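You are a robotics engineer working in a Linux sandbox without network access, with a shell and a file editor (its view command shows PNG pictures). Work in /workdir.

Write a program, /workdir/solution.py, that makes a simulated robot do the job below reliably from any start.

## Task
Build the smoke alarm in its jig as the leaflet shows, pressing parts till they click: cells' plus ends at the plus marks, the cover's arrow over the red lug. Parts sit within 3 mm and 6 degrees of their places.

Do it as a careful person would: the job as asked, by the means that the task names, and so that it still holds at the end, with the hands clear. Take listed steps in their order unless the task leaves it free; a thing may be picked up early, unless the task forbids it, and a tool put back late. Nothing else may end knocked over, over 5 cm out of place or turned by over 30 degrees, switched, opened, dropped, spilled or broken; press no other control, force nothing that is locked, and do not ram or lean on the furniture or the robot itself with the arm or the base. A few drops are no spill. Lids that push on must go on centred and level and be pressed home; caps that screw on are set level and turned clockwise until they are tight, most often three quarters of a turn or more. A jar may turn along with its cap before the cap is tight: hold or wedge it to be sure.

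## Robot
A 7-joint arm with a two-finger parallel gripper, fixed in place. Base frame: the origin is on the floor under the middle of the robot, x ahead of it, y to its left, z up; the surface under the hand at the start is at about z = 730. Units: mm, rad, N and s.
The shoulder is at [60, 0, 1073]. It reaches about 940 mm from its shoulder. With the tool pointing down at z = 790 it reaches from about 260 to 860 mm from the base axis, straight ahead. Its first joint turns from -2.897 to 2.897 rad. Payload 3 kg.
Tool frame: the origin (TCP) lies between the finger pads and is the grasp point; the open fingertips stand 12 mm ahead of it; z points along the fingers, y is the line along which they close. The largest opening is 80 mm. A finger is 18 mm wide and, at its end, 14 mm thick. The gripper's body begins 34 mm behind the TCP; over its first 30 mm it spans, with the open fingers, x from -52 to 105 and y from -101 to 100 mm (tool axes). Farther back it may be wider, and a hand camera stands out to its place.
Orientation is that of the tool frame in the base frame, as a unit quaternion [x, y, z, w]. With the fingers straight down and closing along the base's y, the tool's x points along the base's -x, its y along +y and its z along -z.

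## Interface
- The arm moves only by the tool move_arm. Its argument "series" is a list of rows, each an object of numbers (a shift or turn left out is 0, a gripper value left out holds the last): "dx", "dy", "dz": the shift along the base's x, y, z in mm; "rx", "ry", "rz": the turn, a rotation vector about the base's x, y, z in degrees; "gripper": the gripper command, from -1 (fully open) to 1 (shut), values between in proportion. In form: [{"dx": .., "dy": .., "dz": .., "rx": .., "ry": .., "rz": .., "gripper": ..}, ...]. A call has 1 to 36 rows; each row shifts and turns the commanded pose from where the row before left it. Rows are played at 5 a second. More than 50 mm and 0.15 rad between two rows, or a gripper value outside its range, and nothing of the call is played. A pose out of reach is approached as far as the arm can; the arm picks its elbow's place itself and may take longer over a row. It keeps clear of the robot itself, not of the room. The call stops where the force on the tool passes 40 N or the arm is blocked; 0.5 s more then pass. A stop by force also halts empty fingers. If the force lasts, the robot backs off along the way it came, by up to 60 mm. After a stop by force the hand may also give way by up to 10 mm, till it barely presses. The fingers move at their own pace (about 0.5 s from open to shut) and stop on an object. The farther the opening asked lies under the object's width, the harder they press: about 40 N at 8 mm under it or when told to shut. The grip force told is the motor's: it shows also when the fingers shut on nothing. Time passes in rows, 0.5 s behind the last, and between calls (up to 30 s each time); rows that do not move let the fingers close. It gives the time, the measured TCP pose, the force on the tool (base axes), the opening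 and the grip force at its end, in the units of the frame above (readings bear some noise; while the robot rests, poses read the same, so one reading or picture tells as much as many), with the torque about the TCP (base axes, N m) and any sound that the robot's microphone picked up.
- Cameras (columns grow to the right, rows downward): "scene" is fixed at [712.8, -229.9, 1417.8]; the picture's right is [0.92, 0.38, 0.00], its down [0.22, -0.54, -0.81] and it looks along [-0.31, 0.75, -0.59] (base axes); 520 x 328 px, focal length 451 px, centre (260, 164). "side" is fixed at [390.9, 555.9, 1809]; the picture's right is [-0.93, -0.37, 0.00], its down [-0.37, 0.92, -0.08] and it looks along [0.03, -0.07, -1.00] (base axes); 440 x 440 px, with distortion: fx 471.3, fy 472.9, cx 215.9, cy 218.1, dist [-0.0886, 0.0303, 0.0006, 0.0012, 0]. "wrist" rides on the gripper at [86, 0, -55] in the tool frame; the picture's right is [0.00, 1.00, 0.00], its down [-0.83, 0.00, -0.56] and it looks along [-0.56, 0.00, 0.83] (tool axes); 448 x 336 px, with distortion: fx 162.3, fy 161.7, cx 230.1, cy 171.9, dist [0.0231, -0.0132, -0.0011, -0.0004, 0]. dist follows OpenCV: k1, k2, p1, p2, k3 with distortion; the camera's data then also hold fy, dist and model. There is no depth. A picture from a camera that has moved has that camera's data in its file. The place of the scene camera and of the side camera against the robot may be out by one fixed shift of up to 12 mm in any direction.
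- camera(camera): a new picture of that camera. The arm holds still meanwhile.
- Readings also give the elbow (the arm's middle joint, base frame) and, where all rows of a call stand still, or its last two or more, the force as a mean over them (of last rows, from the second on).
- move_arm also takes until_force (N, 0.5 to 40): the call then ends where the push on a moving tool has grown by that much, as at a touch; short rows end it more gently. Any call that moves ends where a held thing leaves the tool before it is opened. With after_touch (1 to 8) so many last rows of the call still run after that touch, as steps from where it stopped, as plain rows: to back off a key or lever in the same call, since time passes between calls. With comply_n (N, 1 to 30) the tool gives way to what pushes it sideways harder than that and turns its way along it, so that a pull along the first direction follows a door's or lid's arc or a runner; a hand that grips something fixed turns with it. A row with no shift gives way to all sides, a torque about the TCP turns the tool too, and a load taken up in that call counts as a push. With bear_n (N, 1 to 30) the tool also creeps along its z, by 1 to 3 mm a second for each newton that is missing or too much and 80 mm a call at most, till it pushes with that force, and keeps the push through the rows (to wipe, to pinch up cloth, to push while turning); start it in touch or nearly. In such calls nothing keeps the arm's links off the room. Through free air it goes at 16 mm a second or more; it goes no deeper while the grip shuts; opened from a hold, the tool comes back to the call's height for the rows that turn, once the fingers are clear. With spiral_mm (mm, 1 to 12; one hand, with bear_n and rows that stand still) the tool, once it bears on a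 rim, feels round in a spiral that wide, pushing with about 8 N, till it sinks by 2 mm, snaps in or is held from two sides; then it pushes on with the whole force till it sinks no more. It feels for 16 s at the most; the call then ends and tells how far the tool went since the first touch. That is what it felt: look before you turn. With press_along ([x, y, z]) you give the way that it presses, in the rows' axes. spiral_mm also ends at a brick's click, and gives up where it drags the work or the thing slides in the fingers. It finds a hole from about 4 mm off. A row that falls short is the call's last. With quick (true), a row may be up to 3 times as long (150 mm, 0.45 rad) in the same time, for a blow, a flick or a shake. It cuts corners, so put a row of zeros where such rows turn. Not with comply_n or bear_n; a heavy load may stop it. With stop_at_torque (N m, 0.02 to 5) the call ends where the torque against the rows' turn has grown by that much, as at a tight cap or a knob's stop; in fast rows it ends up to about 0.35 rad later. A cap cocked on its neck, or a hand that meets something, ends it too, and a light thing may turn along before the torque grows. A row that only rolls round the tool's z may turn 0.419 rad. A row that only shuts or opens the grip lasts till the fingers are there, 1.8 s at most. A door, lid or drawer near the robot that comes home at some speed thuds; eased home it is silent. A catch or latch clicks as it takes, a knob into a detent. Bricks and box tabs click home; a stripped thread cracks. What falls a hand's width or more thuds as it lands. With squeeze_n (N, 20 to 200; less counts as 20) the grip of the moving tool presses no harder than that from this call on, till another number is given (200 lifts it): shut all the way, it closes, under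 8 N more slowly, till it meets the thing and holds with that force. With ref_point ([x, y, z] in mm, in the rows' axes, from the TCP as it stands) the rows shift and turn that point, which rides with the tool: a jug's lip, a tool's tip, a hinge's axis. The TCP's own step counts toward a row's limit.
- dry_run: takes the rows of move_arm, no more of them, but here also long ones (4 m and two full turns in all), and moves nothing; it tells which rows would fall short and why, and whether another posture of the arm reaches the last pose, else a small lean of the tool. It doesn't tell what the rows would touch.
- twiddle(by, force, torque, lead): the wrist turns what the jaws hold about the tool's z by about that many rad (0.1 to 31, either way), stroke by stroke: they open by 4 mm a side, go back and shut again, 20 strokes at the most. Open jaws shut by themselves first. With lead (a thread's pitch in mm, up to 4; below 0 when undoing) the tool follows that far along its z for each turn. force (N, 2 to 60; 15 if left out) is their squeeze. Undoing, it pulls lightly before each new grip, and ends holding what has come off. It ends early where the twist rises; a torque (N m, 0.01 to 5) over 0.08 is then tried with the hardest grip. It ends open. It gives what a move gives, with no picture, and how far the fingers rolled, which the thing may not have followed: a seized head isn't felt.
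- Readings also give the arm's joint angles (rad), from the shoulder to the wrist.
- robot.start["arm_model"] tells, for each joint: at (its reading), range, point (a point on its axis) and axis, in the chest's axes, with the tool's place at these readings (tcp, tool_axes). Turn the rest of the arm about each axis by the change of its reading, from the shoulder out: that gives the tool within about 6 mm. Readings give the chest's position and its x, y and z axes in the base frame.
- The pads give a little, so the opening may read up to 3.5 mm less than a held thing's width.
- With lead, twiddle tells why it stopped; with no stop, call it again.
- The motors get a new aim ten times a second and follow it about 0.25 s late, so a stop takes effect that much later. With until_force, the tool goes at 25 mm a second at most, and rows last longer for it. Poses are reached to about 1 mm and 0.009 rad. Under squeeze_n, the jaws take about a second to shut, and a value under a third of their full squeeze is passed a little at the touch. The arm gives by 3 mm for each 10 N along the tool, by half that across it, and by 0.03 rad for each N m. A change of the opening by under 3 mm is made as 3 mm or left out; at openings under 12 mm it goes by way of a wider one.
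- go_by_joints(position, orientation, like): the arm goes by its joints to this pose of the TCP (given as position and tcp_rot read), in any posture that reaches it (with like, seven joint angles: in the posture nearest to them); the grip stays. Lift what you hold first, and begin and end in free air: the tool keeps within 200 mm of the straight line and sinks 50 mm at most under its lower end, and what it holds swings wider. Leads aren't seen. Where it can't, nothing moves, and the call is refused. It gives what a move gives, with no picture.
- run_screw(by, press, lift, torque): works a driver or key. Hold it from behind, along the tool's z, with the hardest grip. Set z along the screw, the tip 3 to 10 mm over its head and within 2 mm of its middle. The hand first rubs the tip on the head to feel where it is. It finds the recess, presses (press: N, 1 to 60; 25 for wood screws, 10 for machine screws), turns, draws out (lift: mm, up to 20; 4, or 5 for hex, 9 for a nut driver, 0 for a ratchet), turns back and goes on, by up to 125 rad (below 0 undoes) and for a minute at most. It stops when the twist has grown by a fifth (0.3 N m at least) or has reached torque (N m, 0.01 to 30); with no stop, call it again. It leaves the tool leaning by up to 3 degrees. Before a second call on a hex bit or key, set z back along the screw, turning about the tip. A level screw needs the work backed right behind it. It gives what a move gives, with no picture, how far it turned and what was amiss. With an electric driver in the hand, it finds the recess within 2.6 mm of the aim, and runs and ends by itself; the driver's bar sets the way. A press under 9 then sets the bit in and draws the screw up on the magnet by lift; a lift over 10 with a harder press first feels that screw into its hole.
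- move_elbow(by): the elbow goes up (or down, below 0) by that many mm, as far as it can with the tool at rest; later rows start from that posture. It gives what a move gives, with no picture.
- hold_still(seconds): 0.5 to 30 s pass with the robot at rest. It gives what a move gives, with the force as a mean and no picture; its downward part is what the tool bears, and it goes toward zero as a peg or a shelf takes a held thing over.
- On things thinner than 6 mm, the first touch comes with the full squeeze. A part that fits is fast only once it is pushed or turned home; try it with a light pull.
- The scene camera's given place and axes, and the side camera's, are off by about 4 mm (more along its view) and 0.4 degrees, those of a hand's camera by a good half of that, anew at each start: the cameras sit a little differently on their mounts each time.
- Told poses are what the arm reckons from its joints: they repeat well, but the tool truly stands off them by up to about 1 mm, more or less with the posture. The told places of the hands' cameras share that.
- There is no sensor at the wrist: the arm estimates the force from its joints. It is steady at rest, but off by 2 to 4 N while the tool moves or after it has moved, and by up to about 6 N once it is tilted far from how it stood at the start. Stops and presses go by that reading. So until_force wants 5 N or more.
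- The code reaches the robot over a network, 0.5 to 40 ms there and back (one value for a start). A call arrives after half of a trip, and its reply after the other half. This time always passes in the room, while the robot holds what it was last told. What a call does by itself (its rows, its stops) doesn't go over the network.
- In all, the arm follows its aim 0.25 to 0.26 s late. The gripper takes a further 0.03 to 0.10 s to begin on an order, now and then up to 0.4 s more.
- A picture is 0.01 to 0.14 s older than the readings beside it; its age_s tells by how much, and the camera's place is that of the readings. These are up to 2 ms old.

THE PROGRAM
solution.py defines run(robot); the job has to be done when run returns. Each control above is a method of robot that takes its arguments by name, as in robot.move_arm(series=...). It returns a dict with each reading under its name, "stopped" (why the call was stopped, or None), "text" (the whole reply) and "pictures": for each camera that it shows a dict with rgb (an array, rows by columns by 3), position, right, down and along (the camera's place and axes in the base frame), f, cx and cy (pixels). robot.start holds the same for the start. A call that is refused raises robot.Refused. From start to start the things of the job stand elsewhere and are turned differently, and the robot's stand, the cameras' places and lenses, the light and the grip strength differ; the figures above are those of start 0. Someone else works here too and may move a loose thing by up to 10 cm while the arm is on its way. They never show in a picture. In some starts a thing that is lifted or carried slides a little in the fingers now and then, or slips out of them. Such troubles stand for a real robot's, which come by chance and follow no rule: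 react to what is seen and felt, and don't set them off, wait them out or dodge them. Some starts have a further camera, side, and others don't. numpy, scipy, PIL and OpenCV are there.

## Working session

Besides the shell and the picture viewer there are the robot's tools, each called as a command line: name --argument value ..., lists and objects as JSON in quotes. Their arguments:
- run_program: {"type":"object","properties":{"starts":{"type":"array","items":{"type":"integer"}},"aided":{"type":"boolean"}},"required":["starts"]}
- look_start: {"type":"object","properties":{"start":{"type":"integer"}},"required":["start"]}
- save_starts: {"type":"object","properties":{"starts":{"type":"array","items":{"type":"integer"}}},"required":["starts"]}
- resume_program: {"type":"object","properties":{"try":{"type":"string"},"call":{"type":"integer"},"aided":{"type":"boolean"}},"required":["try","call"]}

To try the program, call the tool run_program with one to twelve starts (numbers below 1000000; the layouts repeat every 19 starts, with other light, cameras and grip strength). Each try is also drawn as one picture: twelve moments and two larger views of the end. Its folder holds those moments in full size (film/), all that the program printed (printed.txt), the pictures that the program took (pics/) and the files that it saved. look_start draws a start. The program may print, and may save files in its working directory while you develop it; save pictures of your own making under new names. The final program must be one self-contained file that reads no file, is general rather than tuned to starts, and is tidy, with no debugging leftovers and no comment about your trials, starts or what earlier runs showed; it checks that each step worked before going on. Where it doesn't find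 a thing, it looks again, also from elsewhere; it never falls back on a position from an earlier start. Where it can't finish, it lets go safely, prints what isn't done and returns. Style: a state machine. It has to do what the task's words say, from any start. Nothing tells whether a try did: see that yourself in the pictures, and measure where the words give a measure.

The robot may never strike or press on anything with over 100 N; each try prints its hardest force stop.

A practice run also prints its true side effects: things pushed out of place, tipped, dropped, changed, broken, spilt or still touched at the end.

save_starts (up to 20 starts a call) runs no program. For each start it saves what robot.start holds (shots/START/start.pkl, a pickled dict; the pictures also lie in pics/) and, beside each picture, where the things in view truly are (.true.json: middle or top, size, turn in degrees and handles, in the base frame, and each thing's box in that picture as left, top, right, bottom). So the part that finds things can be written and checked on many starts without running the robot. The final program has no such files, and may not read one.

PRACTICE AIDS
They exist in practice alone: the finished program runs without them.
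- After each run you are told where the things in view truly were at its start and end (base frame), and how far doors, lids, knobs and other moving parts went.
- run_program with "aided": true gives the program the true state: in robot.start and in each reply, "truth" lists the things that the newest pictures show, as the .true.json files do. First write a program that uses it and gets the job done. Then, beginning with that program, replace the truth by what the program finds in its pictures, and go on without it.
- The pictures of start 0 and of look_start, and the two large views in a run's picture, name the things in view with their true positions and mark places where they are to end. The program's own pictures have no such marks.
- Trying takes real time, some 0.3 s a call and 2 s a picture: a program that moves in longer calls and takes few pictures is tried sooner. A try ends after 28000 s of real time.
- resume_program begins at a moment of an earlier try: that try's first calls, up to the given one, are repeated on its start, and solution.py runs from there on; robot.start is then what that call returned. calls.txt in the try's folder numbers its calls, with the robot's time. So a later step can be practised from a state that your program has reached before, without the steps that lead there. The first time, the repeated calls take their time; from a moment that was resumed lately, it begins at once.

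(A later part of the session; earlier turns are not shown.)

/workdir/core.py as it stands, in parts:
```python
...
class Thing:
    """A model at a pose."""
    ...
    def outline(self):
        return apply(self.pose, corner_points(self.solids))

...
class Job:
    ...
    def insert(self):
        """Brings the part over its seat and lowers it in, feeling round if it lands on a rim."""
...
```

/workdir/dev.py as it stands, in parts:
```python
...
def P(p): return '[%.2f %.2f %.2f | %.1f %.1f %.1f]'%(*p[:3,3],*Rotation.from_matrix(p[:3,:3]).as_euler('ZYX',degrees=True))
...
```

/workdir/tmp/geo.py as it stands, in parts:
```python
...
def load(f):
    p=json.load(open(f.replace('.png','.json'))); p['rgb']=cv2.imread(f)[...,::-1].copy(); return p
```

```bash
cd /workdir; cat src/h_find.py; cat src/d_kin.py
```

```text
# ---------------------------------------------------------------- finding things in pictures

ON_SIDE, ON_EDGE, UPSIDE_DOWN = frame(pitch=90), frame(pitch=90) @ frame(yaw=90), frame(pitch=180)
USUAL_LAYS = {"cell": [ON_SIDE], "pipe": [ON_SIDE, frame()],
              **{kind: [ON_SIDE, frame()] for kind in TWO_WAY}}
OTHER_LAYS = {"cell": [], "shell": [], "cover": [], "board": [UPSIDE_DOWN], "jig": [], "screen": [ON_SIDE],
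              "pipe": [UPSIDE_DOWN], **{kind: [ON_EDGE, UPSIDE_DOWN] for kind in TWO_WAY}}
SMALL = ("emitter", "receiver", "radio", "pipe", "button", "horn")
FLAT = ((0, 0),)
PROPS = {"board": FLAT + ((11, 0), (6, 6), (6, -6), (11, 11), (11, -11)),
         "cell": FLAT + ((3, 0), (4, 9), (4, -9), (8, 20), (8, -20))}
CARVING_LEVELS = (0, 8, 16, 25, 35, 50, 65, 80, 100, 120, 140)
JITTER = np.vstack([np.zeros(6), np.random.default_rng(0).normal(size=(39, 6))])


def lays_of(kind, all_ways):
    return USUAL_LAYS.get(kind, [frame()]) + (OTHER_LAYS.get(kind, [UPSIDE_DOWN, ON_SIDE]) if all_ways else [])


def thinned(points, count):
    return points[np.random.default_rng(0).permutation(len(points))[:count]]


class Template:
    """What a thing that lies one way looks like from above: points of each colour, and points around it."""

    def __init__(self, kind, lay):
        thing = Thing(kind, lay)
        self.colour = thing.solids[0].colour
        low, high = thing.outline.min(0), thing.outline.max(0)
        self.height = high[2] - low[2]
        gap = 2.5 + 0.25 * self.height
        x, y = np.mgrid[low[0] - 2 * gap:high[0] + 2 * gap, low[1] - 2 * gap:high[1] + 2 * gap]
        heights, met = thing.from_above(x, y)
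        points = np.stack([x, y, np.where(met < 0, low[2] + self.height / 2, heights)], -1)
        colours = np.array([solid.colour for solid in thing.solids] + ["table"])[met]
        origin = np.r_[points[met >= 0].mean(0)[:2], low[2]]
        self.pose = frame(*-origin) @ lay
        self.size = math.sqrt((met >= 0).sum() / math.pi)
        self.shares = {colour: (colours == colour).sum() / (met >= 0).sum() for colour in sorted(set(colours[met >= 0]))}
        self.patches = []
        for colour in self.shares:
            region = colours == colour
            core = ndimage.binary_erosion(region)
            weight = 1.0 if colour == self.colour else 0.5
            self.patches.append((colour, weight, thinned(points[core if core.sum() > 12 else region] - origin, int(80 * weight))))
        distance = ndimage.distance_transform_edt(met < 0)
        self.around = thinned(points[(distance > gap) & (distance < 1.6 * gap)] - origin, 60)
        length, breadth = high[:2] - low[:2]
        self.slides = [k * length / 9 for k in range(-3, 4) if abs(k) <= max(0.0, length / breadth - 0.55)]
        self.round = kind in ROUND and abs(lay[2, 2]) > 0.9


class SheetTemplate:
    """The lower part of the leaflet's white margin, and points just outside it."""
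    colour = "paper"
    pose = frame(roll=62)

    def __init__(self):
        def margin(inset):
            return [(x, inset, 0) for x in np.linspace(-195, 195, 30)] + [
                (side * (210 - 1.5 * inset), y, 0) for side in (-1, 1) for y in np.linspace(10, 90, 10)]
        self.patches = [("paper", 1.0, apply(self.pose, margin(6)))]
        self.around = apply(self.pose, margin(-6))


@lru_cache(maxsize=None)
def templates(kind, all_ways):
    return [Template(kind, lay) for lay in lays_of(kind, all_ways)]


class Evidence:
    """Pictures of the table, and what is still unexplained in them."""

    def __init__(self, views, table):
        self.views, self.table = views, table
        self.explained = [np.zeros(view.image.shape[:2], np.float32) for view in views]
        self.known = []
        self.maps = {}

    def claim(self, thing, supports=False):
        """Takes a thing as found. Where it may support others, only its own colours are explained."""
        self.known.append(thing)
        self.maps.clear()
        for view, explained in zip(self.views, self.explained):
            shown = view.render(thing.solids, thing.pose, thing.outline)
            if not supports:
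                np.maximum(explained, widened((shown >= 0).astype(np.float32), 1), out=explained)
            for colour in {solid.colour for solid in thing.solids} if (shown >= 0).any() else ():
                region = np.isin(shown, [k for k, solid in enumerate(thing.solids) if solid.colour == colour])
                np.maximum(explained, widened(region.astype(np.float32), 2) * view.likeness(colour), out=explained)

    def map(self, index, colour, palette):
        """The likeness to a colour, as against the thing's other colours and what is explained."""
        if (index, colour, palette) not in self.maps:
            view = self.views[index]
            like = view.likeness(colour)
            rivals = sum(view.likeness(other) ** 2 for other in palette) + 0.02
            self.maps[index, colour, palette] = like ** 2 / rivals * (like > self.explained[index])
        return self.maps[index, colour, palette]

    def seen(self, points, colour, palette, indices):
        """How much a two-dimensional array of points looks like a colour, over the pictures that show them."""
        total, weights = 0.0, 1e-3
        for index in indices:
            view = self.views[index]
            pixels = view.project(points)
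            weight = view.inside(pixels) * view.sample(pixels, view.unblocked, cv2.INTER_NEAREST)
            weight = weight * np.minimum((view.eye[2] - self.table) ** 2 / ((points - view.eye) ** 2).sum(-1), 0.8)
            total = total + weight * view.sample(pixels, self.map(index, colour, palette), cv2.INTER_LINEAR)
            weights = weights + weight
        return total / weights

    def best_views(self, point, count=3):
        indices = [index for index, view in enumerate(self.views) if view.sees(point)]
        return sorted(indices, key=lambda index: norm(self.views[index].eye - point))[:count]

    def candidates(self, template, palette, area, count):
        """The places in an area where a blob of the template's colour and size is seen."""
        pitch = float(np.clip(template.size / 3, 2, 6))
        points, allowed = area.grid(pitch, self.table + 0.7 * template.height, 2 * template.size)
        response, complete = 0.0, 1.0
        for colour, share in template.shares.items():
            if share > 0.07:
                seen = self.seen(points, colour, palette, range(len(self.views))).astype(np.float32)
                inner, outer = (cv2.GaussianBlur(seen, (0, 0), k * template.size / pitch) for k in (0.6, 1.5))
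                response = response + inner - 0.8 * outer
                complete = complete * np.minimum(0.3 + widened(inner, 3) / (0.3 * share), 1.0)
        response = response * complete
        peaks = (response == ndimage.maximum_filter(response, 5)) & (response > 0.06) & allowed
        return points[peaks][np.argsort(-response[peaks])[:count]]

    def match(self, template, palette, places, indices):
        """Scores rows of (x, y, z, yaw, pitch, roll) by how well the template's colours are seen there."""
        turns = Rotation.from_euler("ZYX", places[:, 3:], degrees=True).as_matrix().transpose(0, 2, 1)

        def mean(points, colour):
            return self.seen(points @ turns + places[:, None, :3], colour, palette, indices).mean(1)

        inside = sum(weight * mean(points, colour) for colour, weight, points in template.patches)
        return inside / sum(patch[1] for patch in template.patches) - 0.6 * mean(template.around, template.colour)

    def climb(self, template, palette, place, steps, indices):
        for scale in (1.0, 0.7, 0.5, 0.3):
            places = place + JITTER * steps * scale
            scores = self.match(template, palette, places, indices)
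            place = places[scores.argmax()]
        return scores.max(), place

    def guesses(self, template, palette, point, props):
        """The best-matching poses of a template near a point, for two of its turns, with their scores.
        The props are the heights and tilts at which the thing may lie."""
        indices = self.best_views(point)
        if not indices:
            return []
        shift = 1.5 + 0.12 * template.size
        steps = np.array([shift, shift, 0, 0 if template.round else 5, 0, 0])
        place = np.r_[point[:2], self.table, 0, 0, 0]
        if template.size > 50:
            place = self.climb(template, palette, place, steps, indices)[1]
        yaws = np.arange(0, 1 if template.round else 360, 3 if template.size > 50 else 9)
        places = np.array([[place + (*polar(slide, yaw), lift, yaw, tilt, 0) for yaw in yaws]
                           for lift, tilt in props for slide in template.slides])
        scores = np.array([self.match(template, palette, row, indices) for row in places])
        places, scores = places[scores.argmax(0), range(len(yaws))], scores.max(0)
        tops = np.flatnonzero(scores == ndimage.maximum_filter1d(scores, max(1, len(yaws) // 6), mode="wrap"))
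        found = []
        for place in places[tops[np.argsort(-scores[tops])[:2]]]:
            score, place = self.climb(template, palette, place, steps, indices)
            for _ in props[1:3]:
                score, place = self.climb(template, palette, place, (2, 2, 2.5, 3, 4, 3), indices)
            found.append((score, frame(*place) @ template.pose))
        return found

    def fitted(self, kind, pose, propped):
        thing = Thing(kind, pose)
        views = [self.views[index] for index in self.best_views(thing.centre)]
        others = [(other.solids, other.pose) for other in self.known
                  if other.kind != "leaflet" and norm(other.centre - thing.centre) < 130]
        return fit(views, thing.solids, pose, (3, 3, 3, 6, 6, 8) if propped else (3, 3, 0, 0, 0, 8),
                   ground=ground_of(kind), others=others)

    def attached(self, thing, palette):
        """How much of a small thing's colour goes on beyond it, as a plug's lead does."""
        radius = np.linalg.norm(thing.outline[:, :2] - thing.centre[:2], axis=1).max()
        rings = [[(*(thing.centre[:2] + polar(radius + gap, a)), self.table + 4) for a in range(0, 360, 4)] for gap in (14, 20, 26)]
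        return self.seen(np.array(rings), thing.solids[0].colour, palette, self.best_views(thing.centre, 2)).max(1).min()

    def resemblance(self, thing):
        """How well the thing's colours, where its pose puts them, cover those that are seen in and around it."""
        palette = palette_of(thing.kind)
        colours = sorted({solid.colour for solid in thing.solids})
        shared, total = np.zeros(len(colours)), np.full(len(colours), 1e-3)
        for index in self.best_views(thing.centre):
            view = self.views[index]
            shown = view.render(thing.solids, thing.pose, thing.outline)
            margin = round(5 * view.focal[0] / norm(view.eye - thing.centre))
            window = (widened((shown >= 0).astype(np.uint8), margin) * view.unblocked > 0) & (self.explained[index] < 0.5)
            for k, colour in enumerate(colours):
                drawn = np.isin(shown[window], [n for n, solid in enumerate(thing.solids) if solid.colour == colour])
                seen = np.clip(2 * self.map(index, colour, palette)[window] - 0.5, 0, 1)
                shared[k] += 2 * seen[drawn].sum()
                total[k] += seen.sum() + drawn.sum()
        weights = total ** 0.4
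        return float(weights @ (shared / total) / weights.sum())

    def judged(self, kind, pose, propped):
        """A guess, fitted to the edges in the pictures and scored."""
        pose, edges = self.fitted(kind, pose, propped)
        thing = Thing(kind, level_cell(pose) if kind == "cell" else pose)
        thing.parts = (self.resemblance(thing), edges)
        thing.score = 0.6 * thing.parts[0] + 0.4 * edges - 0.06 * propped
        if kind in SMALL:
            thing.score -= 0.6 * self.attached(thing, palette_of(kind))
        return thing

    def find(self, kind, area, all_ways=False, props=None, expected=None):
        """The best find of a kind of thing in an area, scored from 0 to 1; None if there is no trace of it."""
        props, palette = props or PROPS.get(kind, FLAT), palette_of(kind)
        ways = templates(kind, all_ways)
        points = self.candidates(ways[0], palette, area, 5)
        poses = [] if expected is None else [expected]
        for template in ways:
            guesses = sorted((guess for point in points for guess in self.guesses(template, palette, point, props)),
                             key=lambda guess: -guess[0])
            poses += [pose for score, pose in guesses[:3] if score > 0.55 * guesses[0][0] > 0.05]
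        finds = [self.judged(kind, pose, props != FLAT) for pose in poses]
        if props != FLAT:
            low = [thing for thing in finds if thing.centre[2] < self.table + ways[0].height / 2 + 3]
            finds += [self.judged(kind, resting(kind, thing.pose, self.table).pose, False) for thing in low]
        return max(finds, key=lambda thing: thing.score - 0.06 * unusual(thing), default=None)

    def table_top(self, jig):
        """The part of the table around the jig on which things may lie."""
        points = Area(jig, (-520, 560), (-330, 200)).grid(5, self.table)[0]
        bare = self.seen(points, "table", ("table",), range(len(self.views))) > 0.75
        labels = ndimage.label(ndimage.binary_opening(bare, iterations=2))[0]
        large = np.isin(labels, 1 + np.flatnonzero(np.bincount(labels.ravel())[1:] > 200))
        flat = np.ma.array(apply(inverse(jig), points), mask=np.repeat(~large[..., None], 3, -1))
        return Area(jig, *((np.ma.median(flat[..., k].min(k)) - 5, flat[..., k].max() + 5) for k in (0, 1)))

    def bare_places(self, area):
        """Places with bare table all round them."""
        points, allowed = area.grid(10, self.table, 10)
        bare = allowed & (self.seen(points, "table", ("table",), range(len(self.views))) > 0.5)
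        return points[ndimage.binary_erosion(bare, np.ones((5, 5)))][:, :2]

    def shows(self, points, maps):
        """Whether any picture shows the points where its map is set."""
        shown = np.zeros(points.shape[:2], bool)
        for view, marked in zip(self.views, maps):
            pixels = view.project(points)
            shown |= view.inside(pixels) & (view.sample(pixels, marked * view.unblocked, cv2.INTER_NEAREST) > 0)
        return shown

    def clutter(self, area, pitch=3):
        """All else that stands in an area, carved out of the space in which no picture shows table.
        Returns the map's corner, its heights, and where flat black trays lie."""
        corners = apply(area.pose, [(x, y, 0) for x in area.x for y in area.y])[:, :2]
        low, high = np.floor(corners.min(0)).astype(int), np.ceil(corners.max(0)).astype(int)
        x, y = np.mgrid[low[0]:high[0]:pitch, low[1]:high[1]:pitch] + pitch / 2
        points = np.stack([x, y, np.full(x.shape, self.table)], -1)
        local = apply(inverse(area.pose), points)
        table = [view.open_table for view in self.views]
        odd = [(view.likeness("table") < 0.3) & (explained < 0.2) for view, explained in zip(self.views, self.explained)]
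        light = [marked & (view.shades[1] > -0.7) for view, marked in zip(self.views, odd)]

        def filled(level):
            return ~self.shows(points + (0, 0, level), table) & self.shows(points + (0, 0, level), odd)

        known = Relief([thing.patch for thing in self.known], self.table).heights(points.reshape(-1, 3), 1).reshape(x.shape)
        inside = (local[..., 0] == local[..., 0].clip(*area.x)) & (local[..., 1] == local[..., 1].clip(*area.y))
        labels, count = ndimage.label(ndimage.binary_opening(inside & (known == 0) & filled(0), np.ones((2, 2))))
        dark = ndimage.mean(~self.shows(points, light), labels, range(count + 1)) > 0.4
        trays = dark[labels] & (labels > 0)
        standing = ndimage.binary_closing((labels > 0) & ~trays, np.ones((13, 13)), border_value=1) & inside & (known == 0)
        heights = np.zeros(x.shape, np.float32)
        for level, above in zip(CARVING_LEVELS, CARVING_LEVELS[1:]):
            heights[ndimage.binary_opening(standing & filled(level), np.ones((3, 3)))] = self.table + above
        return low, *(grid.repeat(pitch, 0).repeat(pitch, 1) for grid in (heights, trays))

    def find_leaflet(self, jig):
        """The leaflet, which leans somewhere behind the jig."""
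        template, palette, indices = SheetTemplate(), ("paper", "table"), range(len(self.views))
        places = np.array([(*apply(jig, (x, y, 0)), heading(jig[:3, 0]) + turn, 0, 0)
                           for x in range(-200, 201, 40) for y in range(100, 221, 8) for turn in range(-9, 10, 3)])
        place = places[self.match(template, palette, places, indices).argmax()]
        for spread in (15, 5):
            score, place = self.climb(template, palette, place, np.array([spread, spread, 0, 1, 0, 0]), indices)
        return Thing("leaflet", frame(*place) @ template.pose, score)


def unusual(thing):
    """Whether a thing lies otherwise than it is commonly put down."""
    return thing.kind != "cell" and not any(abs(thing.pose[2, :3] @ lay[2, :3]) > 0.8 and thing.pose[2, 2] > -0.8
                                            for lay in lays_of(thing.kind, False))


def palette_of(kind):
    """A thing's own colours, and those that could be taken for them."""
    rivals = {"table", "black", "lettering"} if kind == "cell" else {"table", "black"}
    return tuple(sorted({solid.colour for solid in MODELS[kind]} | rivals))


def ground_of(kind):
    """The colour taken to lie behind a thing's outline; a cell may lie on light or dark."""
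    return "mesh" if kind == "cell" else "table"


@dataclass
class Area:
    """A rectangle on the table, given in a frame."""
    pose: np.ndarray
    x: tuple
    y: tuple

    def grid(self, pitch, height, border=0.0):
        """Its points at a height, with a border around it, and which of them are its own and within the arm's reach."""
        x, y = np.mgrid[self.x[0] - border:self.x[1] + border:pitch, self.y[0] - border:self.y[1] + border:pitch]
        points = apply(self.pose, np.stack([x, y, 0 * x], -1))
        points[..., 2] = height
        radius = np.linalg.norm(points[..., :2], axis=-1)
        return points, (radius > 300) & (radius < 930) & (x == x.clip(*self.x)) & (y == y.clip(*self.y))


def around(point, half):
    return Area(frame(*point), (-half, half), (-half, half))

# ---------------------------------------------------------------- the arm's geometry

NEAR_BASE = 400.0


def tool_pose(x, y, z, yaw, lean=0.0):
    """The tool pointing down, its camera looking towards yaw; a positive lean tips its body that way too."""
    return frame(x, y, z, yaw, 180.0 + lean)


def bearing(point):
    """Direction of a point as seen from the shoulder."""
    return heading((point[0] - 60.0, point[1]))


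def wrist_turn(pose):
    """The tool's yaw against the arm's bearing, counted within the range of the last joint."""
    return wrap(heading(pose[:3, 1]) - 90 - bearing(pose[:3, 3]) - 45) + 45


class Kinematics:
    """Forward and inverse kinematics from the arm model that the robot tells."""

    def __init__(self, start):
        model = start["arm_model"]
        chest = np.array(start["chest position"], float)
        self.zero = np.array(model["at"], float)
        self.limits = np.array(model["range"], float)
        self.points = np.array(model["point"], float) + chest
        self.axes = np.array(model["axis"], float)
        self.tool = frame(*(chest + model["tcp"]))
        self.tool[:3, :3] = Rotation.from_matrix(np.array(model["tool_axes"]).T).as_matrix()

    def forward(self, joints):
        """The tool's pose, a point on each joint's axis, and the axes."""
        chain, points, axes = np.eye(4), [], []
        for angle, point, axis in zip(joints - self.zero, self.points, self.axes):
            points.append(apply(chain, point))
            axes.append(chain[:3, :3] @ axis)
            chain = chain @ nudged(np.eye(4), np.r_[0, 0, 0, axis * angle], point)
        return chain @ self.tool, np.array(points), np.array(axes)

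    def solve(self, pose, margin=0.06):
        """Joint angles with the elbow upright, or None where the pose is out of reach."""
        azimuth = math.radians(bearing(pose[:3, 3]))
        joints = np.array([azimuth, 0.5, 0.0, 2.2, 0.0, 0.5, -math.radians(wrist_turn(pose))])
        for _ in range(25):
            tool, points, axes = self.forward(joints)
            error = np.r_[(pose[:3, 3] - tool[:3, 3]) / 300, turn_between(tool, pose)]
            if norm(error) < 2e-3:
                inside = (joints > self.limits[:, 0] + margin) & (joints < self.limits[:, 1] - margin)
                return joints if inside.all() else None
            jacobian = np.vstack([np.cross(axes, tool[:3, 3] - points).T / 300, axes.T])
            jacobian[:, 2] = 0
            step = jacobian.T @ np.linalg.solve(jacobian @ jacobian.T + 1e-3 * np.eye(6), error)
            joints = joints + step * min(1.0, 0.5 / np.abs(step).max())
        return None

    def reaches(self, pose):
        """Close to its base, the arm brings an upright tool in further by swinging the elbow out."""
        radius = norm(pose[:2, 3])
        if pose[2, 2] < -0.9 and 320 < radius < NEAR_BASE:
            pose = shifted(pose, *(pose[:2, 3] * (NEAR_BASE / radius - 1)))
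        return self.solve(pose) is not None
```

```bash
cd /workdir; cat src/b_model.py; grep -n "def \|^class " src/c_view.py
```

```text
# ---------------------------------------------------------------- solid models

# Colours as multiples of the table's colour.
COLOURS = {
    "table": (1.0, 1.0, 1.0), "white": (1.05, 1.12, 1.30), "black": (0.14, 0.148, 0.17),
    "grey": (0.42, 0.46, 0.56), "mesh": (0.37, 0.37, 0.38), "navy": (0.31, 0.43, 0.68),
    "green": (0.23, 0.53, 0.37), "orange": (1.12, 0.59, 0.28), "purple": (0.50, 0.36, 0.90),
    "blue": (0.26, 0.50, 1.05), "red": (1.0, 0.31, 0.31), "teal": (0.29, 0.73, 0.77),
    "yellow": (1.12, 0.96, 0.24), "brass": (0.85, 0.69, 0.23), "indigo": (0.28, 0.26, 0.56),
    "lilac": (0.72, 0.53, 1.02), "paper": (1.12, 1.16, 1.25), "print": (0.62, 0.66, 0.77),
    "rim": (0.70, 0.76, 0.90), "lettering": (0.60, 0.61, 0.90),
}


@dataclass
class Solid:
    """An upright prism with a round or a square outline, hollow if it has a bore."""
    round: bool
    half: tuple
    z: tuple
    colour: str
    at: tuple = (0.0, 0.0)
    bore: tuple = None
    yaw: float = 0.0
    traced: bool = True


def disc(radius, z, colour, at=(0.0, 0.0), bore=None, traced=True):
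    return Solid(True, (radius, radius), z, colour, at, bore and (bore, bore), 0.0, traced)


def block(half, z, colour, at=(0.0, 0.0), bore=None, yaw=0.0, traced=True):
    return Solid(False, half, z, colour, at, bore, yaw, traced)


def slab_span(start, step, low, high):
    step = np.where(np.abs(step) < 1e-9, 1e-9, step)
    a, b = (low - start) / step, (high - start) / step
    return np.minimum(a, b), np.maximum(a, b)


def outline_span(is_round, half, start, step):
    """Where flat rays enter and leave an outline."""
    if not is_round:
        (a0, a1), (b0, b1) = (slab_span(start[k], step[:, k], -half[k], half[k]) for k in (0, 1))
        return np.maximum(a0, b0), np.minimum(a1, b1)
    a = (step ** 2).sum(1) + 1e-12
    b = step @ start
    square = b * b - a * (start @ start - half[0] ** 2)
    root = np.sqrt(np.maximum(square, 0.0))
    return np.where(square > 0, (-b - root) / a, np.inf), np.where(square > 0, (-b + root) / a, -np.inf)


def cast(solids, eye, rays):
    """For each ray from the eye: how far it goes and which solid it meets (-1: none)."""
    reach = np.full(len(rays), np.inf)
    met = np.full(len(rays), -1)
    for index, solid in enumerate(solids):
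        axes = frame(yaw=solid.yaw)[:2, :2]
        start, step = (eye[:2] - solid.at) @ axes, rays[:, :2] @ axes
        z0, z1 = slab_span(eye[2], rays[:, 2], *solid.z)
        t0, t1 = outline_span(solid.round, solid.half, start, step)
        t0, t1 = np.maximum(t0, z0), np.minimum(t1, z1)
        if solid.bore:
            b0, b1 = outline_span(solid.round, solid.bore, start, step)
            t0 = np.where((b0 <= t0) & (t0 < b1), b1, t0)
        nearer = (t0 <= t1) & (t0 > 0) & (t0 < reach)
        reach[nearer], met[nearer] = t0[nearer], index
    return reach, met


def unit_outline(is_round, half, pitch):
    """Points along an outline, in units of its half sizes, and its directions there."""
    if is_round:
        count = int(np.clip(2 * math.pi * half[0] / pitch, 12, 120))
        angle = (np.arange(count) + 0.5) * 2 * math.pi / count
        return np.c_[np.cos(angle), np.sin(angle)], np.c_[-np.sin(angle), np.cos(angle)]
    points, along = [], []
    for axis in (0, 1):
        span = max(0.2, 1 - 1.3 / half[axis])
        for t in np.linspace(-span, span, int(np.clip(2 * half[axis] / pitch, 2, 30))):
            for side in (-1.0, 1.0):
                points.append((side, t) if axis else (t, side))
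                along.append((0.0, 1.0) if axis else (1.0, 0.0))
    return np.array(points), np.array(along)


def edge_marks(solids, eye, pitch):
    """Places on the solids' edges and silhouettes, as rows of
    (solid, on the bore?, u, v, w in units of the solid, direction of the edge)."""
    rows = []
    for index, solid in enumerate(solids):
        if not solid.traced:
            continue
        height = solid.z[1] - solid.z[0]
        for inner, half in enumerate((solid.half, solid.bore) if solid.bore else (solid.half,)):
            points, along = unit_outline(solid.round, half, pitch)
            ones = np.ones(len(points))
            for level in (1.0, 0.0) if height > 0.5 else (1.0,):
                rows.append(np.c_[index * ones, inner * ones, points, level * ones, along, 0 * ones])
        if height < 3:
            continue
        corners = [(-1, -1), (-1, 1), (1, -1), (1, 1)]
        if solid.round:
            offset = eye[:2] - solid.at
            if norm(offset) <= solid.half[0]:
                continue
            middle, spread = math.atan2(offset[1], offset[0]), math.acos(solid.half[0] / norm(offset))
            corners = [(math.cos(middle + s), math.sin(middle + s)) for s in (-spread, spread)]
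        levels = np.linspace(1.3 / height, 1 - 1.3 / height, max(2, int(height / pitch)))
        rows.append(np.array([(index, 0, u, v, w, 0, 0, 1) for u, v in corners for w in levels], float))
    return np.vstack(rows)


def mark_places(solids, marks):
    """Positions and directions of edge marks in the model's frame."""
    table = np.array([(*s.half, *(s.bore or s.half), *s.at, *s.z, math.radians(s.yaw)) for s in solids])
    row = table[marks[:, 0].astype(int)]
    flat = marks[:, 2:4] * np.where(marks[:, 1:2] > 0, row[:, 2:4], row[:, 0:2])
    cos, sin = np.cos(row[:, 8]), np.sin(row[:, 8])
    points = np.c_[row[:, 4] + cos * flat[:, 0] - sin * flat[:, 1], row[:, 5] + sin * flat[:, 0] + cos * flat[:, 1],
                   row[:, 6] + marks[:, 4] * (row[:, 7] - row[:, 6])]
    return points, np.c_[cos * marks[:, 5] - sin * marks[:, 6], sin * marks[:, 5] + cos * marks[:, 6], marks[:, 7]]


# ---------------------------------------------------------------- the kit

def polar(radius, degrees):
    return radius * math.cos(math.radians(degrees)), radius * math.sin(math.radians(degrees))


def film(level):
    return level, level + 0.02


def optic(colour):
    lenses = [block((0.02, 1.65), (10.15, 13.45), "black", (side * 3.95, 0)) for side in (-1, 1)]
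    return [block((3.95, 5.8), (0, 18.5), colour)] + lenses


JIG_TOP = 10.0
JIG = ([disc(87.8, (0, JIG_TOP), "navy")]
       + [block((3.3, 14.1), (JIG_TOP, 16.1), "white", polar(76.8, a), yaw=a) for a in (30, 90, 150, 210, 330)]
       + [block((5.0, 5.4), (JIG_TOP, 15.8), "red", (x, -76.5)) for x in (-13.05, 13.05)]
       + [block((9, 10), (0, 6), "white", (x, 0), traced=False) for x in (-97, 97)])

SHELL = ([disc(69.3, (0, 14.9), "white", bore=66.9), disc(67, (0, 3), "white", traced=False),
          block((6.55, 5.3), (0, 5.2), "red", (0, -74.4))]
         + [disc(5, (3, 8), "white", at, traced=False) for at in ((0, 0), (50, 0), (-50, 0), (-28, 22), (24, -22))]
         + [disc(4, (3, 15), "white", at, traced=False) for at in ((-24, -22), (28, 22))]
         + [block((28.3, 9.9), (3, 9.4), "white", (0, y), (26.1, 7.7), traced=False) for y in (-47, 47)])

BOARD = ([block((58, 28.9), (0, 1.7), "green"),
          block((5.5, 6.55), film(1.7), "orange", (-8.1, 0.6)), block((5.5, 6.55), film(1.7), "purple", (8.1, 0.6)),
          disc(8.9, (1.7, 5.6), "black", (-43.1, 4.0), 6.5), disc(7.1, (1.7, 7.6), "white", (-40.2, -20.5), 5.2),
          block((7.05, 12.3), (1.7, 6.8), "black", (44.85, -11), (5.8, 10.6)),
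          disc(6.3, (1.7, 18.8), "indigo", (46.1, 19.1), traced=False)]
         + [disc(2, (1.7, 7), "white", (0, y), traced=False) for y in (-13, 13)])

CHAMBER = [disc(19.65, (0, 9.25), "black", bore=17), disc(17, (0, 3), "black", traced=False),
           block((6.25, 8.3), (3, 7.3), "orange", (-8, 0), (4.4, 6.3)),
           block((6.25, 8.3), (3, 7.3), "purple", (8, 0), (4.4, 6.3))]

COVER = ([disc(72.8, (0, 26.3), "white"), disc(70.9, (26.3, 29.3), "white"), disc(26.6, (29.3, 43.6), "white", traced=False),
          disc(9.2, (29.3, 33.5), "white", (45.2, -20), 6, traced=False),
          disc(2.7, film(29.3), "red", (-40, -20.5)), disc(10.3, film(29.3), "print", (-45.9, 6.05))]
         + [block((1.5, 3.2), film(29.3), "red", np.add((0, -59.9), polar(1.5, a)), yaw=a) for a in (90, 210, 330)])

MODELS = {
    "jig": JIG, "leaflet": [block((210, 150), (-2, 0), "paper", (0, 150))],
    "shell": SHELL, "board": BOARD, "chamber": CHAMBER, "cover": COVER,
    "emitter": optic("orange"), "receiver": optic("purple"),
    "horn": [disc(12.25, (4.5, 16), "brass"), disc(6, (0, 4.5), "brass"), disc(2.7, film(16), "black")],
    "pipe": [disc(5.65, (6, 21.5), "red"), disc(4.15, (0, 6), "red")],
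    "radio": [block((6.3, 11.3), (5.5, 19.5), "blue"), block((4.6, 9.8), (0, 5.5), "black")],
    "screen": [disc(22.3, (0, 24.7), "mesh", bore=20.3), disc(22.3, (24.7, 26.5), "rim", bore=20.0),
               disc(20.3, (0, 0.5), "mesh", traced=False)],
    "lid": [disc(22.3, (4.3, 11.8), "grey"), disc(19.5, (0, 4.3), "grey", traced=False)],
    "cell": [disc(6.85, (-24.3, 15), "indigo"), disc(6.85, (15, 24.3), "lilac")],
    "button": [disc(8.1, (6, 12.5), "teal"), disc(5.2, (0, 6), "teal")],
    "cap": [disc(29.5, (0, 16.1), "yellow"), disc(7.5, (16.1, 28), "yellow")],
}

8:def hand_solids(width):
18:def table_colour(rgb, tint):
31:def split_colours(colours):
38:def widened(image, margin):
42:class View:
45:    def __init__(self, picture, width, mount):
62:    def pose(self):
66:    def eye(self):
69:    def project(self, points):
80:    def rays(self, pixels):
86:    def inside(self, pixels, margin=3):
90:    def sees(self, point):
94:    def sample(self, pixels, image=None, method=cv2.INTER_CUBIC):
100:    def cast(self, solids, pose, rays):
104:    def render(self, solids, pose, outline=None):
121:    def unblocked(self):
126:    def shades(self):
130:    def open_table(self):
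136:    def likeness(self, colour):
151:def contrast_filter(inner, outer):
162:class Trace:
173:def visible_edges(view, solids, pose, ground="table", others=(), pitch=1.5):
207:def search_edges(trace, pose, span):
226:def misfit(trace, pose):
230:def robust_weights(trace, errors, scale):
234:def agreement(traces, pose):
244:def fit(views, solids, pose, leeway=ON_TABLE, spans=(4, 2.5, 1.5), ground="table", others=(), axes=None):
276:def calibrate(views, jig):
280:    def changed(step):
284:    def errors_at(step):
```

```bash
cd /workdir; export OMP_NUM_THREADS=1; ls runs/026_start19/*.pkl | tr '\n' ' '; grep -n "refit cover" runs/026_start19/log.txt | cut -c1-150; cat > tmp/d1.py <<'E'
import sys,pickle; sys.path.insert(0,'/workdir')
from core import *
from dev import P
S=pickle.load(open('runs/026_start19/st790.pkl','rb'))
for k,v in S['things'].items():
    t=Thing(*v); print(k,P(v[1]),t.outline[:,2].max().round(1))
E
python3 tmp/d1.py; ls shots | head -30 | tr '\n' ' '
```

```text
runs/026_start19/st107.pkl runs/026_start19/st123.pkl runs/026_start19/st163.pkl runs/026_start19/st182.pkl runs/026_start19/st19.pkl runs/026_start19/st224.pkl runs/026_start19/st246.pkl runs/026_start19/st292.pkl runs/026_start19/st316.pkl runs/026_start19/st338.pkl runs/026_start19/st35.pkl runs/026_start19/st380.pkl runs/026_start19/st404.pkl runs/026_start19/st425.pkl runs/026_start19/st460.pkl runs/026_start19/st499.pkl runs/026_start19/st535.pkl runs/026_start19/st572.pkl runs/026_start19/st614.pkl runs/026_start19/st640.pkl runs/026_start19/st668.pkl runs/026_start19/st71.pkl runs/026_start19/st712.pkl runs/026_start19/st755.pkl runs/026_start19/st790.pkl 324:755    refit cover 0.89 [-0.25 0.44 0.00 | -2.2 -0.0 0.0] 
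340:790    refit cover 0.91 [-0.09 0.41 0.00 | -1.6 -0.0 0.0] 
jig [446.15 530.93 730.40 | -44.9 0.0 0.0] 746.5
shell [446.69 530.51 740.40 | -44.6 0.0 -0.0] 755.4
board [446.76 530.53 748.42 | -47.5 -0.0 0.0] 767.3
leaflet [557.00 639.02 730.40 | -44.9 0.0 62.0] 995.3
cap [345.91 432.08 730.40 | 7.2 0.0 0.0] 758.4
chamber [447.65 529.85 750.19 | -47.2 -0.0 0.0] 759.8
emitter [442.57 537.63 753.40 | -47.2 -0.0 0.0] 780.1
receiver [452.70 522.10 753.30 | 132.8 0.0 -0.0] 779.9
pipe [404.52 546.55 750.21 | 42.5 -0.0 -0.0] 772.5
radio [468.68 488.88 750.16 | -47.5 -0.0 0.0] 770.3
horn [420.79 565.88 750.19 | 12.5 -0.0 -0.0] 766.7
screen [447.02 531.78 750.20 | 12.2 -0.0 -0.0] 786.5
lid [445.51 532.26 867.76 | -2.8 -0.0 -0.0] 929.1
first cell [479.29 564.42 750.41 | -44.6 90.0 0.0] 757.0
second cell [413.24 497.46 750.41 | -44.6 90.0 0.0] 757.0
cover [446.91 530.88 747.20 | -46.3 -0.0 0.0] 790.8
button [463.70 484.32 776.55 | 13.7 -0.0 -0.0] 789.1
0 1 10 11 12 13 14 15 16 17 18 2 3 4 5 6 7 8 9 
```

```bash
cd /workdir; ls runs/026_start19 | grep -v pkl; sed -n 598,612p runs/026_start19/calls.txt | cut -c1-260; sed -n 1,150p src/c_view.py
```

```text
calls.txt
film
film.png
log.txt
pics
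printed.txt
solution.py
sounds.txt
598 763.6 s move_arm
599 764.5 s move_arm
600 765.7 s move_arm
601 766.4 s move_arm
602 767.7 s move_arm
603 768.5 s move_arm
604 773.9 s move_arm
605 774.8 s move_arm
606 775.7 s move_arm
607 776.6 s move_arm
608 778.6 s move_arm
609 779.9 s move_arm
610 780.9 s move_arm
611 782.2 s move_arm
612 782.2 s camera

# ---------------------------------------------------------------- pictures

CAMERA_MOUNT = np.array([[0.0, -0.8271, -0.5621, 85.6], [1.0, 0.0, 0.0, 0.0],
                         [0.0, -0.5621, 0.8271, -53.9], [0.0, 0.0, 0.0, 1.0]])


def hand_solids(width):
    """What the hand hides from its own camera, in the tool's frame."""
    solids = [block((24, 110), (-120, -32.5), "white")]
    for side in (-1, 1):
        solids.append(block((10.3, 8.5), (-9.5, 13.3), "black", (0, side * (width / 2 + 7.2))))
        solids.append(block((11.5, 8), (-17, -9.5), "white", (0, side * (width / 2 + 13))))
        solids.append(block((12.5, 9.5), (-34, -17), "white", (0, side * (width / 2 + 19))))
    return solids


def table_colour(rgb, tint):
    """The commonest bright colour whose tint lies near the given one."""
    pixels = cv2.blur(rgb.astype(np.float32), (5, 5))[::4, ::4].reshape(-1, 3)
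    pixels = pixels[(pixels.min(1) > 40) & (pixels.max(1) < 245)]
    tints = np.log(pixels[:, [0, 2]] / pixels[:, 1:2])
    centre, near = np.log(tint), pixels
    for radius in (0.07, 0.05, 0.035, 0.035):
        close = np.linalg.norm(tints - centre, axis=1) < radius
        if close.sum() > 30:
            centre, near = np.median(tints[close], axis=0), pixels[close]
    return np.percentile(near[:, 1], 60) * np.array([math.exp(centre[0]), 1.0, math.exp(centre[1])])


def split_colours(colours):
    """Tint and lightness, both on a logarithmic scale."""
    logs = np.log(np.maximum(colours, 0) + 0.04)
    light = logs.mean(-1)
    return logs - light[..., None], light


def widened(image, margin):
    return cv2.dilate(image, cv2.getStructuringElement(cv2.MORPH_ELLIPSE, (2 * margin + 1,) * 2))


class View:
    """A wrist picture with its lens and pose; colours are multiples of the table's."""

    def __init__(self, picture, width, mount):
        self.focal = np.array([picture["f"], picture.get("fy", picture["f"])], float)
        self.centre = np.array([picture["cx"], picture["cy"]], float)
        self.dist = np.array(picture.get("dist", np.zeros(5)), float)
        told = np.eye(4)
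        told[:3, :3] = Rotation.from_matrix(np.array([picture[k] for k in ("right", "down", "along")]).T).as_matrix()
        told[:3, 3] = picture["position"]
        self.tool = told @ inverse(CAMERA_MOUNT)
        self.mount = mount
        self.hand = hand_solids(width)
        rgb = np.asarray(picture["rgb"])
        body = rgb[-25:, 100:-100].reshape(-1, 3).mean(0)
        colour = table_colour(rgb[:235], np.array([1.045 * body[0], 0.895 * body[2]]) / body[1])
        self.image = (rgb / colour).astype(np.float32)
        self.likenesses = {}

    @property
    def pose(self):
        return self.tool @ self.mount

    @property
    def eye(self):
        return self.pose[:3, 3]

    def project(self, points):
        local = apply(inverse(self.pose), points)
        depth = np.maximum(local[..., 2], 1e-3)
        x, y = np.clip(local[..., 0] / depth, -1.7, 1.7), np.clip(local[..., 1] / depth, -1.4, 1.4)
        k1, k2, p1, p2, k3 = self.dist
        r = x * x + y * y
        gain = 1 + r * (k1 + r * (k2 + r * k3))
        bent = np.stack([x * gain + 2 * p1 * x * y + p2 * (r + 2 * x * x),
                         y * gain + p1 * (r + 2 * y * y) + 2 * p2 * x * y], -1)
        return bent * self.focal + self.centre

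    def rays(self, pixels):
        lens = np.array([[self.focal[0], 0, self.centre[0]], [0, self.focal[1], self.centre[1]], [0, 0, 1]])
        flat = cv2.undistortPoints(np.asarray(pixels, float).reshape(-1, 1, 2), lens, self.dist).reshape(-1, 2)
        rays = np.c_[flat, np.ones(len(flat))] @ self.pose[:3, :3].T
        return rays / np.linalg.norm(rays, axis=1, keepdims=True)

    def inside(self, pixels, margin=3):
        size = np.array(self.image.shape[1::-1])
        return ((pixels > margin) & (pixels < size - 1 - margin)).all(-1)

    def sees(self, point):
        pixel = self.project(point)
        return self.inside(pixel) and self.unblocked[int(pixel[1]), int(pixel[0])] > 0

    def sample(self, pixels, image=None, method=cv2.INTER_CUBIC):
        """Colours at a two-dimensional array of pixel places."""
        pixels = pixels.astype(np.float32)
        return cv2.remap(self.image if image is None else image, pixels[..., 0], pixels[..., 1],
                         method, borderMode=cv2.BORDER_REPLICATE)

    def cast(self, solids, pose, rays):
        back = inverse(pose)
        return cast(solids, apply(back, self.eye), rays @ back[:3, :3].T)

    def render(self, solids, pose, outline=None):
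        """For each pixel, which of the solids it shows (-1: none)."""
        height, width = self.image.shape[:2]
        low, high = np.zeros(2, int), np.array([width, height])
        if outline is not None:
            pixels = self.project(outline)
            low, high = (np.clip(corner, 0, high).astype(int) for corner in (pixels.min(0) - 2, pixels.max(0) + 3))
        shown = np.full((height, width), -1)
        if (high > low).all():
            step = 1 + (high - low).max() // 110
            y, x = np.mgrid[low[1]:high[1]:step, low[0]:high[0]:step] + (step - 1) / 2
            met = self.cast(solids, pose, self.rays(np.c_[x.ravel(), y.ravel()]))[1].reshape(x.shape)
            window = shown[low[1]:high[1], low[0]:high[0]]
            window[:] = met.repeat(step, 0).repeat(step, 1)[:window.shape[0], :window.shape[1]]
        return shown

    @cached_property
    def unblocked(self):
        """1 where the hand leaves the view free, else 0."""
        return 1 - widened((self.render(self.hand, self.tool) >= 0).astype(np.float32), 5)

    @cached_property
    def shades(self):
        return split_colours(cv2.GaussianBlur(self.image, (0, 0), 0.7))

    @cached_property
    def open_table(self):
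        """Where the picture shows wide stretches of table."""
        labels = ndimage.label(ndimage.binary_opening(self.likeness("table") > 0.6, np.ones((5, 5))))[0]
        wide = (np.bincount(labels.ravel()) > 700)[labels] & (labels > 0)
        return ndimage.binary_dilation(wide, iterations=4, mask=self.likeness("table") > 0.15)

    def likeness(self, colour):
        """How much each pixel looks like a colour, in light or shade and under more or less sheen."""
        if colour not in self.likenesses:
            tint, light = self.shades
            own_tint, own_light = split_colours(np.array(COLOURS[colour], np.float32))
            share = np.clip(tint @ own_tint / (own_tint @ own_tint + 1e-6), 0.7, 1.4)
            off = np.linalg.norm(tint - share[..., None] * own_tint, axis=-1)
            off /= 0.028 + 0.11 * norm(own_tint) + 0.011 * np.exp(-light)
            dim = np.maximum(np.abs(light - own_light + 0.15) - 0.35, 0) / 0.22
            self.likenesses[colour] = np.exp(-0.5 * (off ** 2 + dim ** 2)).astype(np.float32)
        return self.likenesses[colour]


# ---------------------------------------------------------------- fitting models to pictures
```

```bash
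cd /workdir; ls runs | tr '\n' ' '; cat runs/019_start6/log.txt 2>/dev/null | cut -c1-160 | head -70
```

```text
002_start1 003_start6 004_start6 005_start0 006_start6 007_start0 007_start6 008_start6 009_start6 010_start6 011_start6 012_start6 013_start6 014_start6 015_start6 016_start6 017_start6 018_start6 019_start6 020_start6 021_start6 022_start0 022_start1 022_start2 022_start3 022_start4 022_start5 022_start6 022_start7 022_start8 022_start9 023_start1 024_start19 024_start21 024_start22 024_start23 024_start24 024_start25 024_start26 024_start27 024_start28 024_start29 024_start30 024_start31 025_start32 025_start33 025_start34 025_start35 025_start36 025_start37 026_start19   truth cell [([371.0, 336.0, 737.0], 80.0, 0, [730.0, 744.0]), ([445.0, 250.0, 740.0], -89.0, 0, [733.0, 747.0])]
first cell [('[370.35 335.62 737.83 | -96.2 89.4 -176.3]', 0.74), ('[370.14 335.75 738.42 | 78.6 -86.1 0.4]', 0.63)]
  truth cell [([371.0, 336.0, 737.0], 80.0, 0, [730.0, 744.0]), ([445.0, 250.0, 740.0], -89.0, 0, [733.0, 747.0])]
second cell [('[444.08 251.01 741.52 | -134.9 88.4 -45.5]', 0.84), ('[444.09 251.00 741.53 | 31.4 -88.3 -120.9]', 0.72)]
===== first cell
  truth cell [([371.0, 336.0, 737.0], 80.0, 0, [730.0, 744.0]), ([445.0, 250.0, 740.0], -89.0, 0, [733.0, 747.0])]
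located first cell [370.42 335.68 737.37 | -100.1 89.5 180.0] 0.78
  plan lean None
  pregrasp 0.55 [-0.27  0.37  0.  ] up 16.8 [370.55 336.37 748.06 | -10.1 0.0 179.5]
  at grasp t 773.1 [370.8, 337.1, 748.3] F [-1.2 -1.3  2.3] w 59.0 0.1  
  gripped t 775.3 [370.7, 337.0, 748.0] F [-1.2 -0.9 -0.2] w 49.6 30.8  
  truth cell [([370.0, 336.0, 752.0], 80.0, 0, [745.0, 759.0]), ([445.0, 250.0, 740.0], -89.0, 0, [733.0, 747.0])]
  in hand 0.68 [-0.89 -0.95 -0.09 | -0.1 0.0 -0.1] held [-1.26 -0.05 10.55 | -110.2 -89.8 -160.1]
  seat room 11 yaw in jig 89.93860127859546
  in hand 0.60 [0.23 0.07 -0.00 | -0.4 -0.0 0.1] held [-1.03 0.01 10.55 | -102.8 -89.7 -167.8]
  refit shell 0.53 [-0.89 -0.15 0.00 | 0.0 0.0 0.0] in jig [-0.40 0.22 10.59 | 0.2 0.0 0.0]
  entry 7.6 t 788.4 [585.4, 12.0, 771.7] F [ 0.5  0.  -1.1] w 49.6 31.3  
  touch dz 7.46 t 789.3 [586.2, 12.2, 768.8] F [-1.2 -0.5 -1. ] w 49.6 31.3  
  part at [-0.80 47.09 17.46 | -95.4 89.7 -95.4]
  opened t 791.0 [586.2, 12.2, 768.9] F [-1.3 -0.4 -0.8] w 55.6 0.1  
  truth cell [([587.0, 11.0, 750.0], -89.0, 23, [741.0, 759.0]), ([445.0, 250.0, 740.0], -89.0, 0, [733.0, 747.0])]
  poke dz -0.01 t 797.3 [587.3, 14.2, 769.6] F [ 0.  -1.2  0.9] w 0.0 21.7 stopped in row 8: the force on the tool changed by as much as was asked; the commande
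  press dz -0.11 t 798.4 [587.6, 13.8, 769.5] F [-1.4 -1.5  4.8] w 0.0 21.4  
  press dz -0.21 t 799.6 [587.6, 13.8, 769.4] F [-3.2 -1.6  9.1] w 0.0 21.8  
  press dz -0.21 t 800.7 [587.6, 13.8, 769.4] F [-4.3 -1.6 12.1] w 0.0 22.0  
  press dz -0.21 t 801.8 [587.6, 13.8, 769.4] F [-6.2 -1.7 16.8] w 0.0 22.0  
  press dz -0.31 t 802.9 [587.6, 13.8, 769.3] F [-7.2 -1.8 19.3] w 0.0 22.0  
  press dz -0.31 t 804.0 [587.6, 13.8, 769.3] F [-9.1 -1.8 24.2] w 0.0 21.8  
  press dz -0.31 t 805.2 [587.6, 13.8, 769.3] F [-11.   -1.9  29. ] w 0.0 21.9  
  press dz -0.31 t 806.3 [587.7, 13.9, 769.3] F [-11.9  -1.9  31.5] w 0.0 21.7  
  press dz 0.09 t 807.2 [588.6, 14.5, 769.7] F [-2.7 -1.   8.1] w 0.0 0.3 stopped in row 2: the force on the tool passed its limit at 40 N (the readings are fro
  eased dz 0.09 t 807.9 [588.6, 14.5, 769.7] F [-2.2 -0.9  5.7] w 0.0 0.2  
  truth cell [([588.0, 11.0, 750.0], -89.0, 23, [741.0, 760.0]), ([445.0, 250.0, 740.0], -89.0, 0, [733.0, 747.0])]
  refit first cell 0.47 [-0.66 -0.57 -0.24 | -0.0 0.1 -0.2] in jig [-1.38 46.64 21.25 | -179.6 89.9 180.0]
SAVED firstcell at t 813.2
===== second cell
  truth cell [([588.0, 11.0, 750.0], -89.0, 23, [741.0, 760.0]), ([445.0, 250.0, 740.0], -89.0, 0, [733.0, 747.0])]
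located second cell [443.97 251.16 741.49 | -89.6 89.4 0.0] 0.87
  plan lean None
  pregrasp 0.75 [-0.36 -0.27  0.  ] up 16.9 [443.98 250.68 752.19 | -179.6 0.0 -179.4]
  at grasp t 825.1 [443.4, 250.6, 752.9] F [2.1 0.5 2.4] w 59.0 0.1 stopped in row 4: the force on the tool changed by as much as was asked; the commanded pos 
  gripped t 827.3 [443.4, 250.5, 752.9] F [1.9 0.3 1.5] w 49.4 31.3  
  truth cell [([588.0, 11.0, 750.0], -89.0, 23, [741.0, 760.0]), ([445.0, 250.0, 755.0], -89.0, 0, [748.0, 762.0])]
  in hand 0.64 [-0.09 -0.23 -0.02 | -0.3 -0.0 0.1] held [-0.30 0.29 11.39 | -104.8 -90.0 -165.4]
  seat room 11 yaw in jig 90.01856208317662
  in hand 0.65 [-0.64 -0.13 -0.04 | 0.3 0.0 -0.1] held [-0.95 0.18 11.35 | 92.2 -89.9 -2.1]
  refit shell 0.77 [0.03 -0.97 0.00 | -0.1 0.0 0.0] in jig [-0.37 -0.75 10.59 | 0.1 0.0 0.0]
  entry 7.6 t 832.9 [491.2, 11.8, 773.3] F [ 0.  -1.5 -0.6] w 49.4 30.6  
  touch dz 8.46 t 833.8 [490.7, 11.7, 770.6] F [ 0.  -0.2  0. ] w 49.4 31.3  
  part at [-0.71 -47.49 18.46 | -130.0 89.9 -129.9]
  opened t 835.7 [490.8, 11.6, 770.2] F [-1.2 -0.6 -0.9] w 56.5 0.1  
  truth cell [([588.0, 11.0, 750.0], -89.0, 23, [741.0, 760.0]), ([494.0, 10.0, 750.0], -90.0, 45, [740.0, 760.0])]
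  poke dz 0.09 t 842.0 [492.2, 11.7, 769.7] F [-0.4 -1.4  1.4] w 0.0 24.0 stopped in row 8: the force on the tool changed by as much as was asked; the commanded
  press dz -0.01 t 843.1 [492.2, 11.7, 769.6] F [-1.7 -1.5  6.4] w 0.0 24.4  
  press dz -0.01 t 844.3 [492.2, 11.7, 769.6] F [-3.4 -1.6 11.6] w 0.0 24.5  
  press dz -0.01 t 845.4 [492.2, 11.7, 769.6] F [-4.4 -1.7 14.6] w 0.0 24.2  
  press dz -0.01 t 846.5 [492.2, 11.7, 769.6] F [-6.1 -1.8 20.1] w 0.0 24.2  
  press dz -0.11 t 847.6 [492.2, 11.7, 769.5] F [-7.7 -1.9 25.2] w 0.0 24.3  
  press dz -0.11 t 848.8 [492.2, 11.7, 769.5] F [-8.8 -1.9 28.2] w 0.0 24.2  
  press dz -0.11 t 849.9 [492.2, 11.7, 769.5] F [-10.5  -2.   33.6] w 0.0 23.9  
  eased dz 0.09 t 850.8 [492.2, 11.7, 769.7] F [-1.1 -1.6  4.2] w 0.0 24.6  
  truth cell [([588.0, 11.0, 750.0], -89.0, 23, [741.0, 760.0]), ([494.0, 10.0, 750.0], -90.0, 46, [740.0, 760.0])]
  refit second cell 0.47 [0.04 0.02 0.17 | 0.0 0.3 0.0] in jig [-0.69 -47.72 20.55 | 179.6 89.7 179.5]
SAVED secondcell at t 856.1
```

```bash
cd /workdir; for r in 026_start19 019_start6 021_start6; do echo == $r; cut -c1-200 runs/$r/sounds.txt; done; cat runs/026_start19/printed.txt | tail -5; ls runs/026_start19/film; ls runs/026_start19/pics | sed -n '128,136p'
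```

```text
== 026_start19
220.9 heard: snap
300.1 heard: snap
385.1 heard: snap
495.1 heard: snap
585.6 heard: snap
630.6 heard: snap
713.9 heard: snap
778.6 heard: snap
966.2 heard: snap
1008.2 heard: snap
== 019_start6
797.3 heard: snap
842.0 heard: snap
== 021_start6
905.2 heard: snap
933.6 heard: snap
986.9 heard: snap
left 1
00_0s.png
01_38s.png
02_101s.png
03_146s.png
04_233s.png
05_320s.png
06_497s.png
07_683s.png
08_845s.png
09_988s.png
10_1288s.png
11_1528s.png
261_wrist.png
268_wrist.json
268_wrist.png
272_wrist.json
272_wrist.png
275_wrist.json
275_wrist.png
284_wrist.json
284_wrist.png
```

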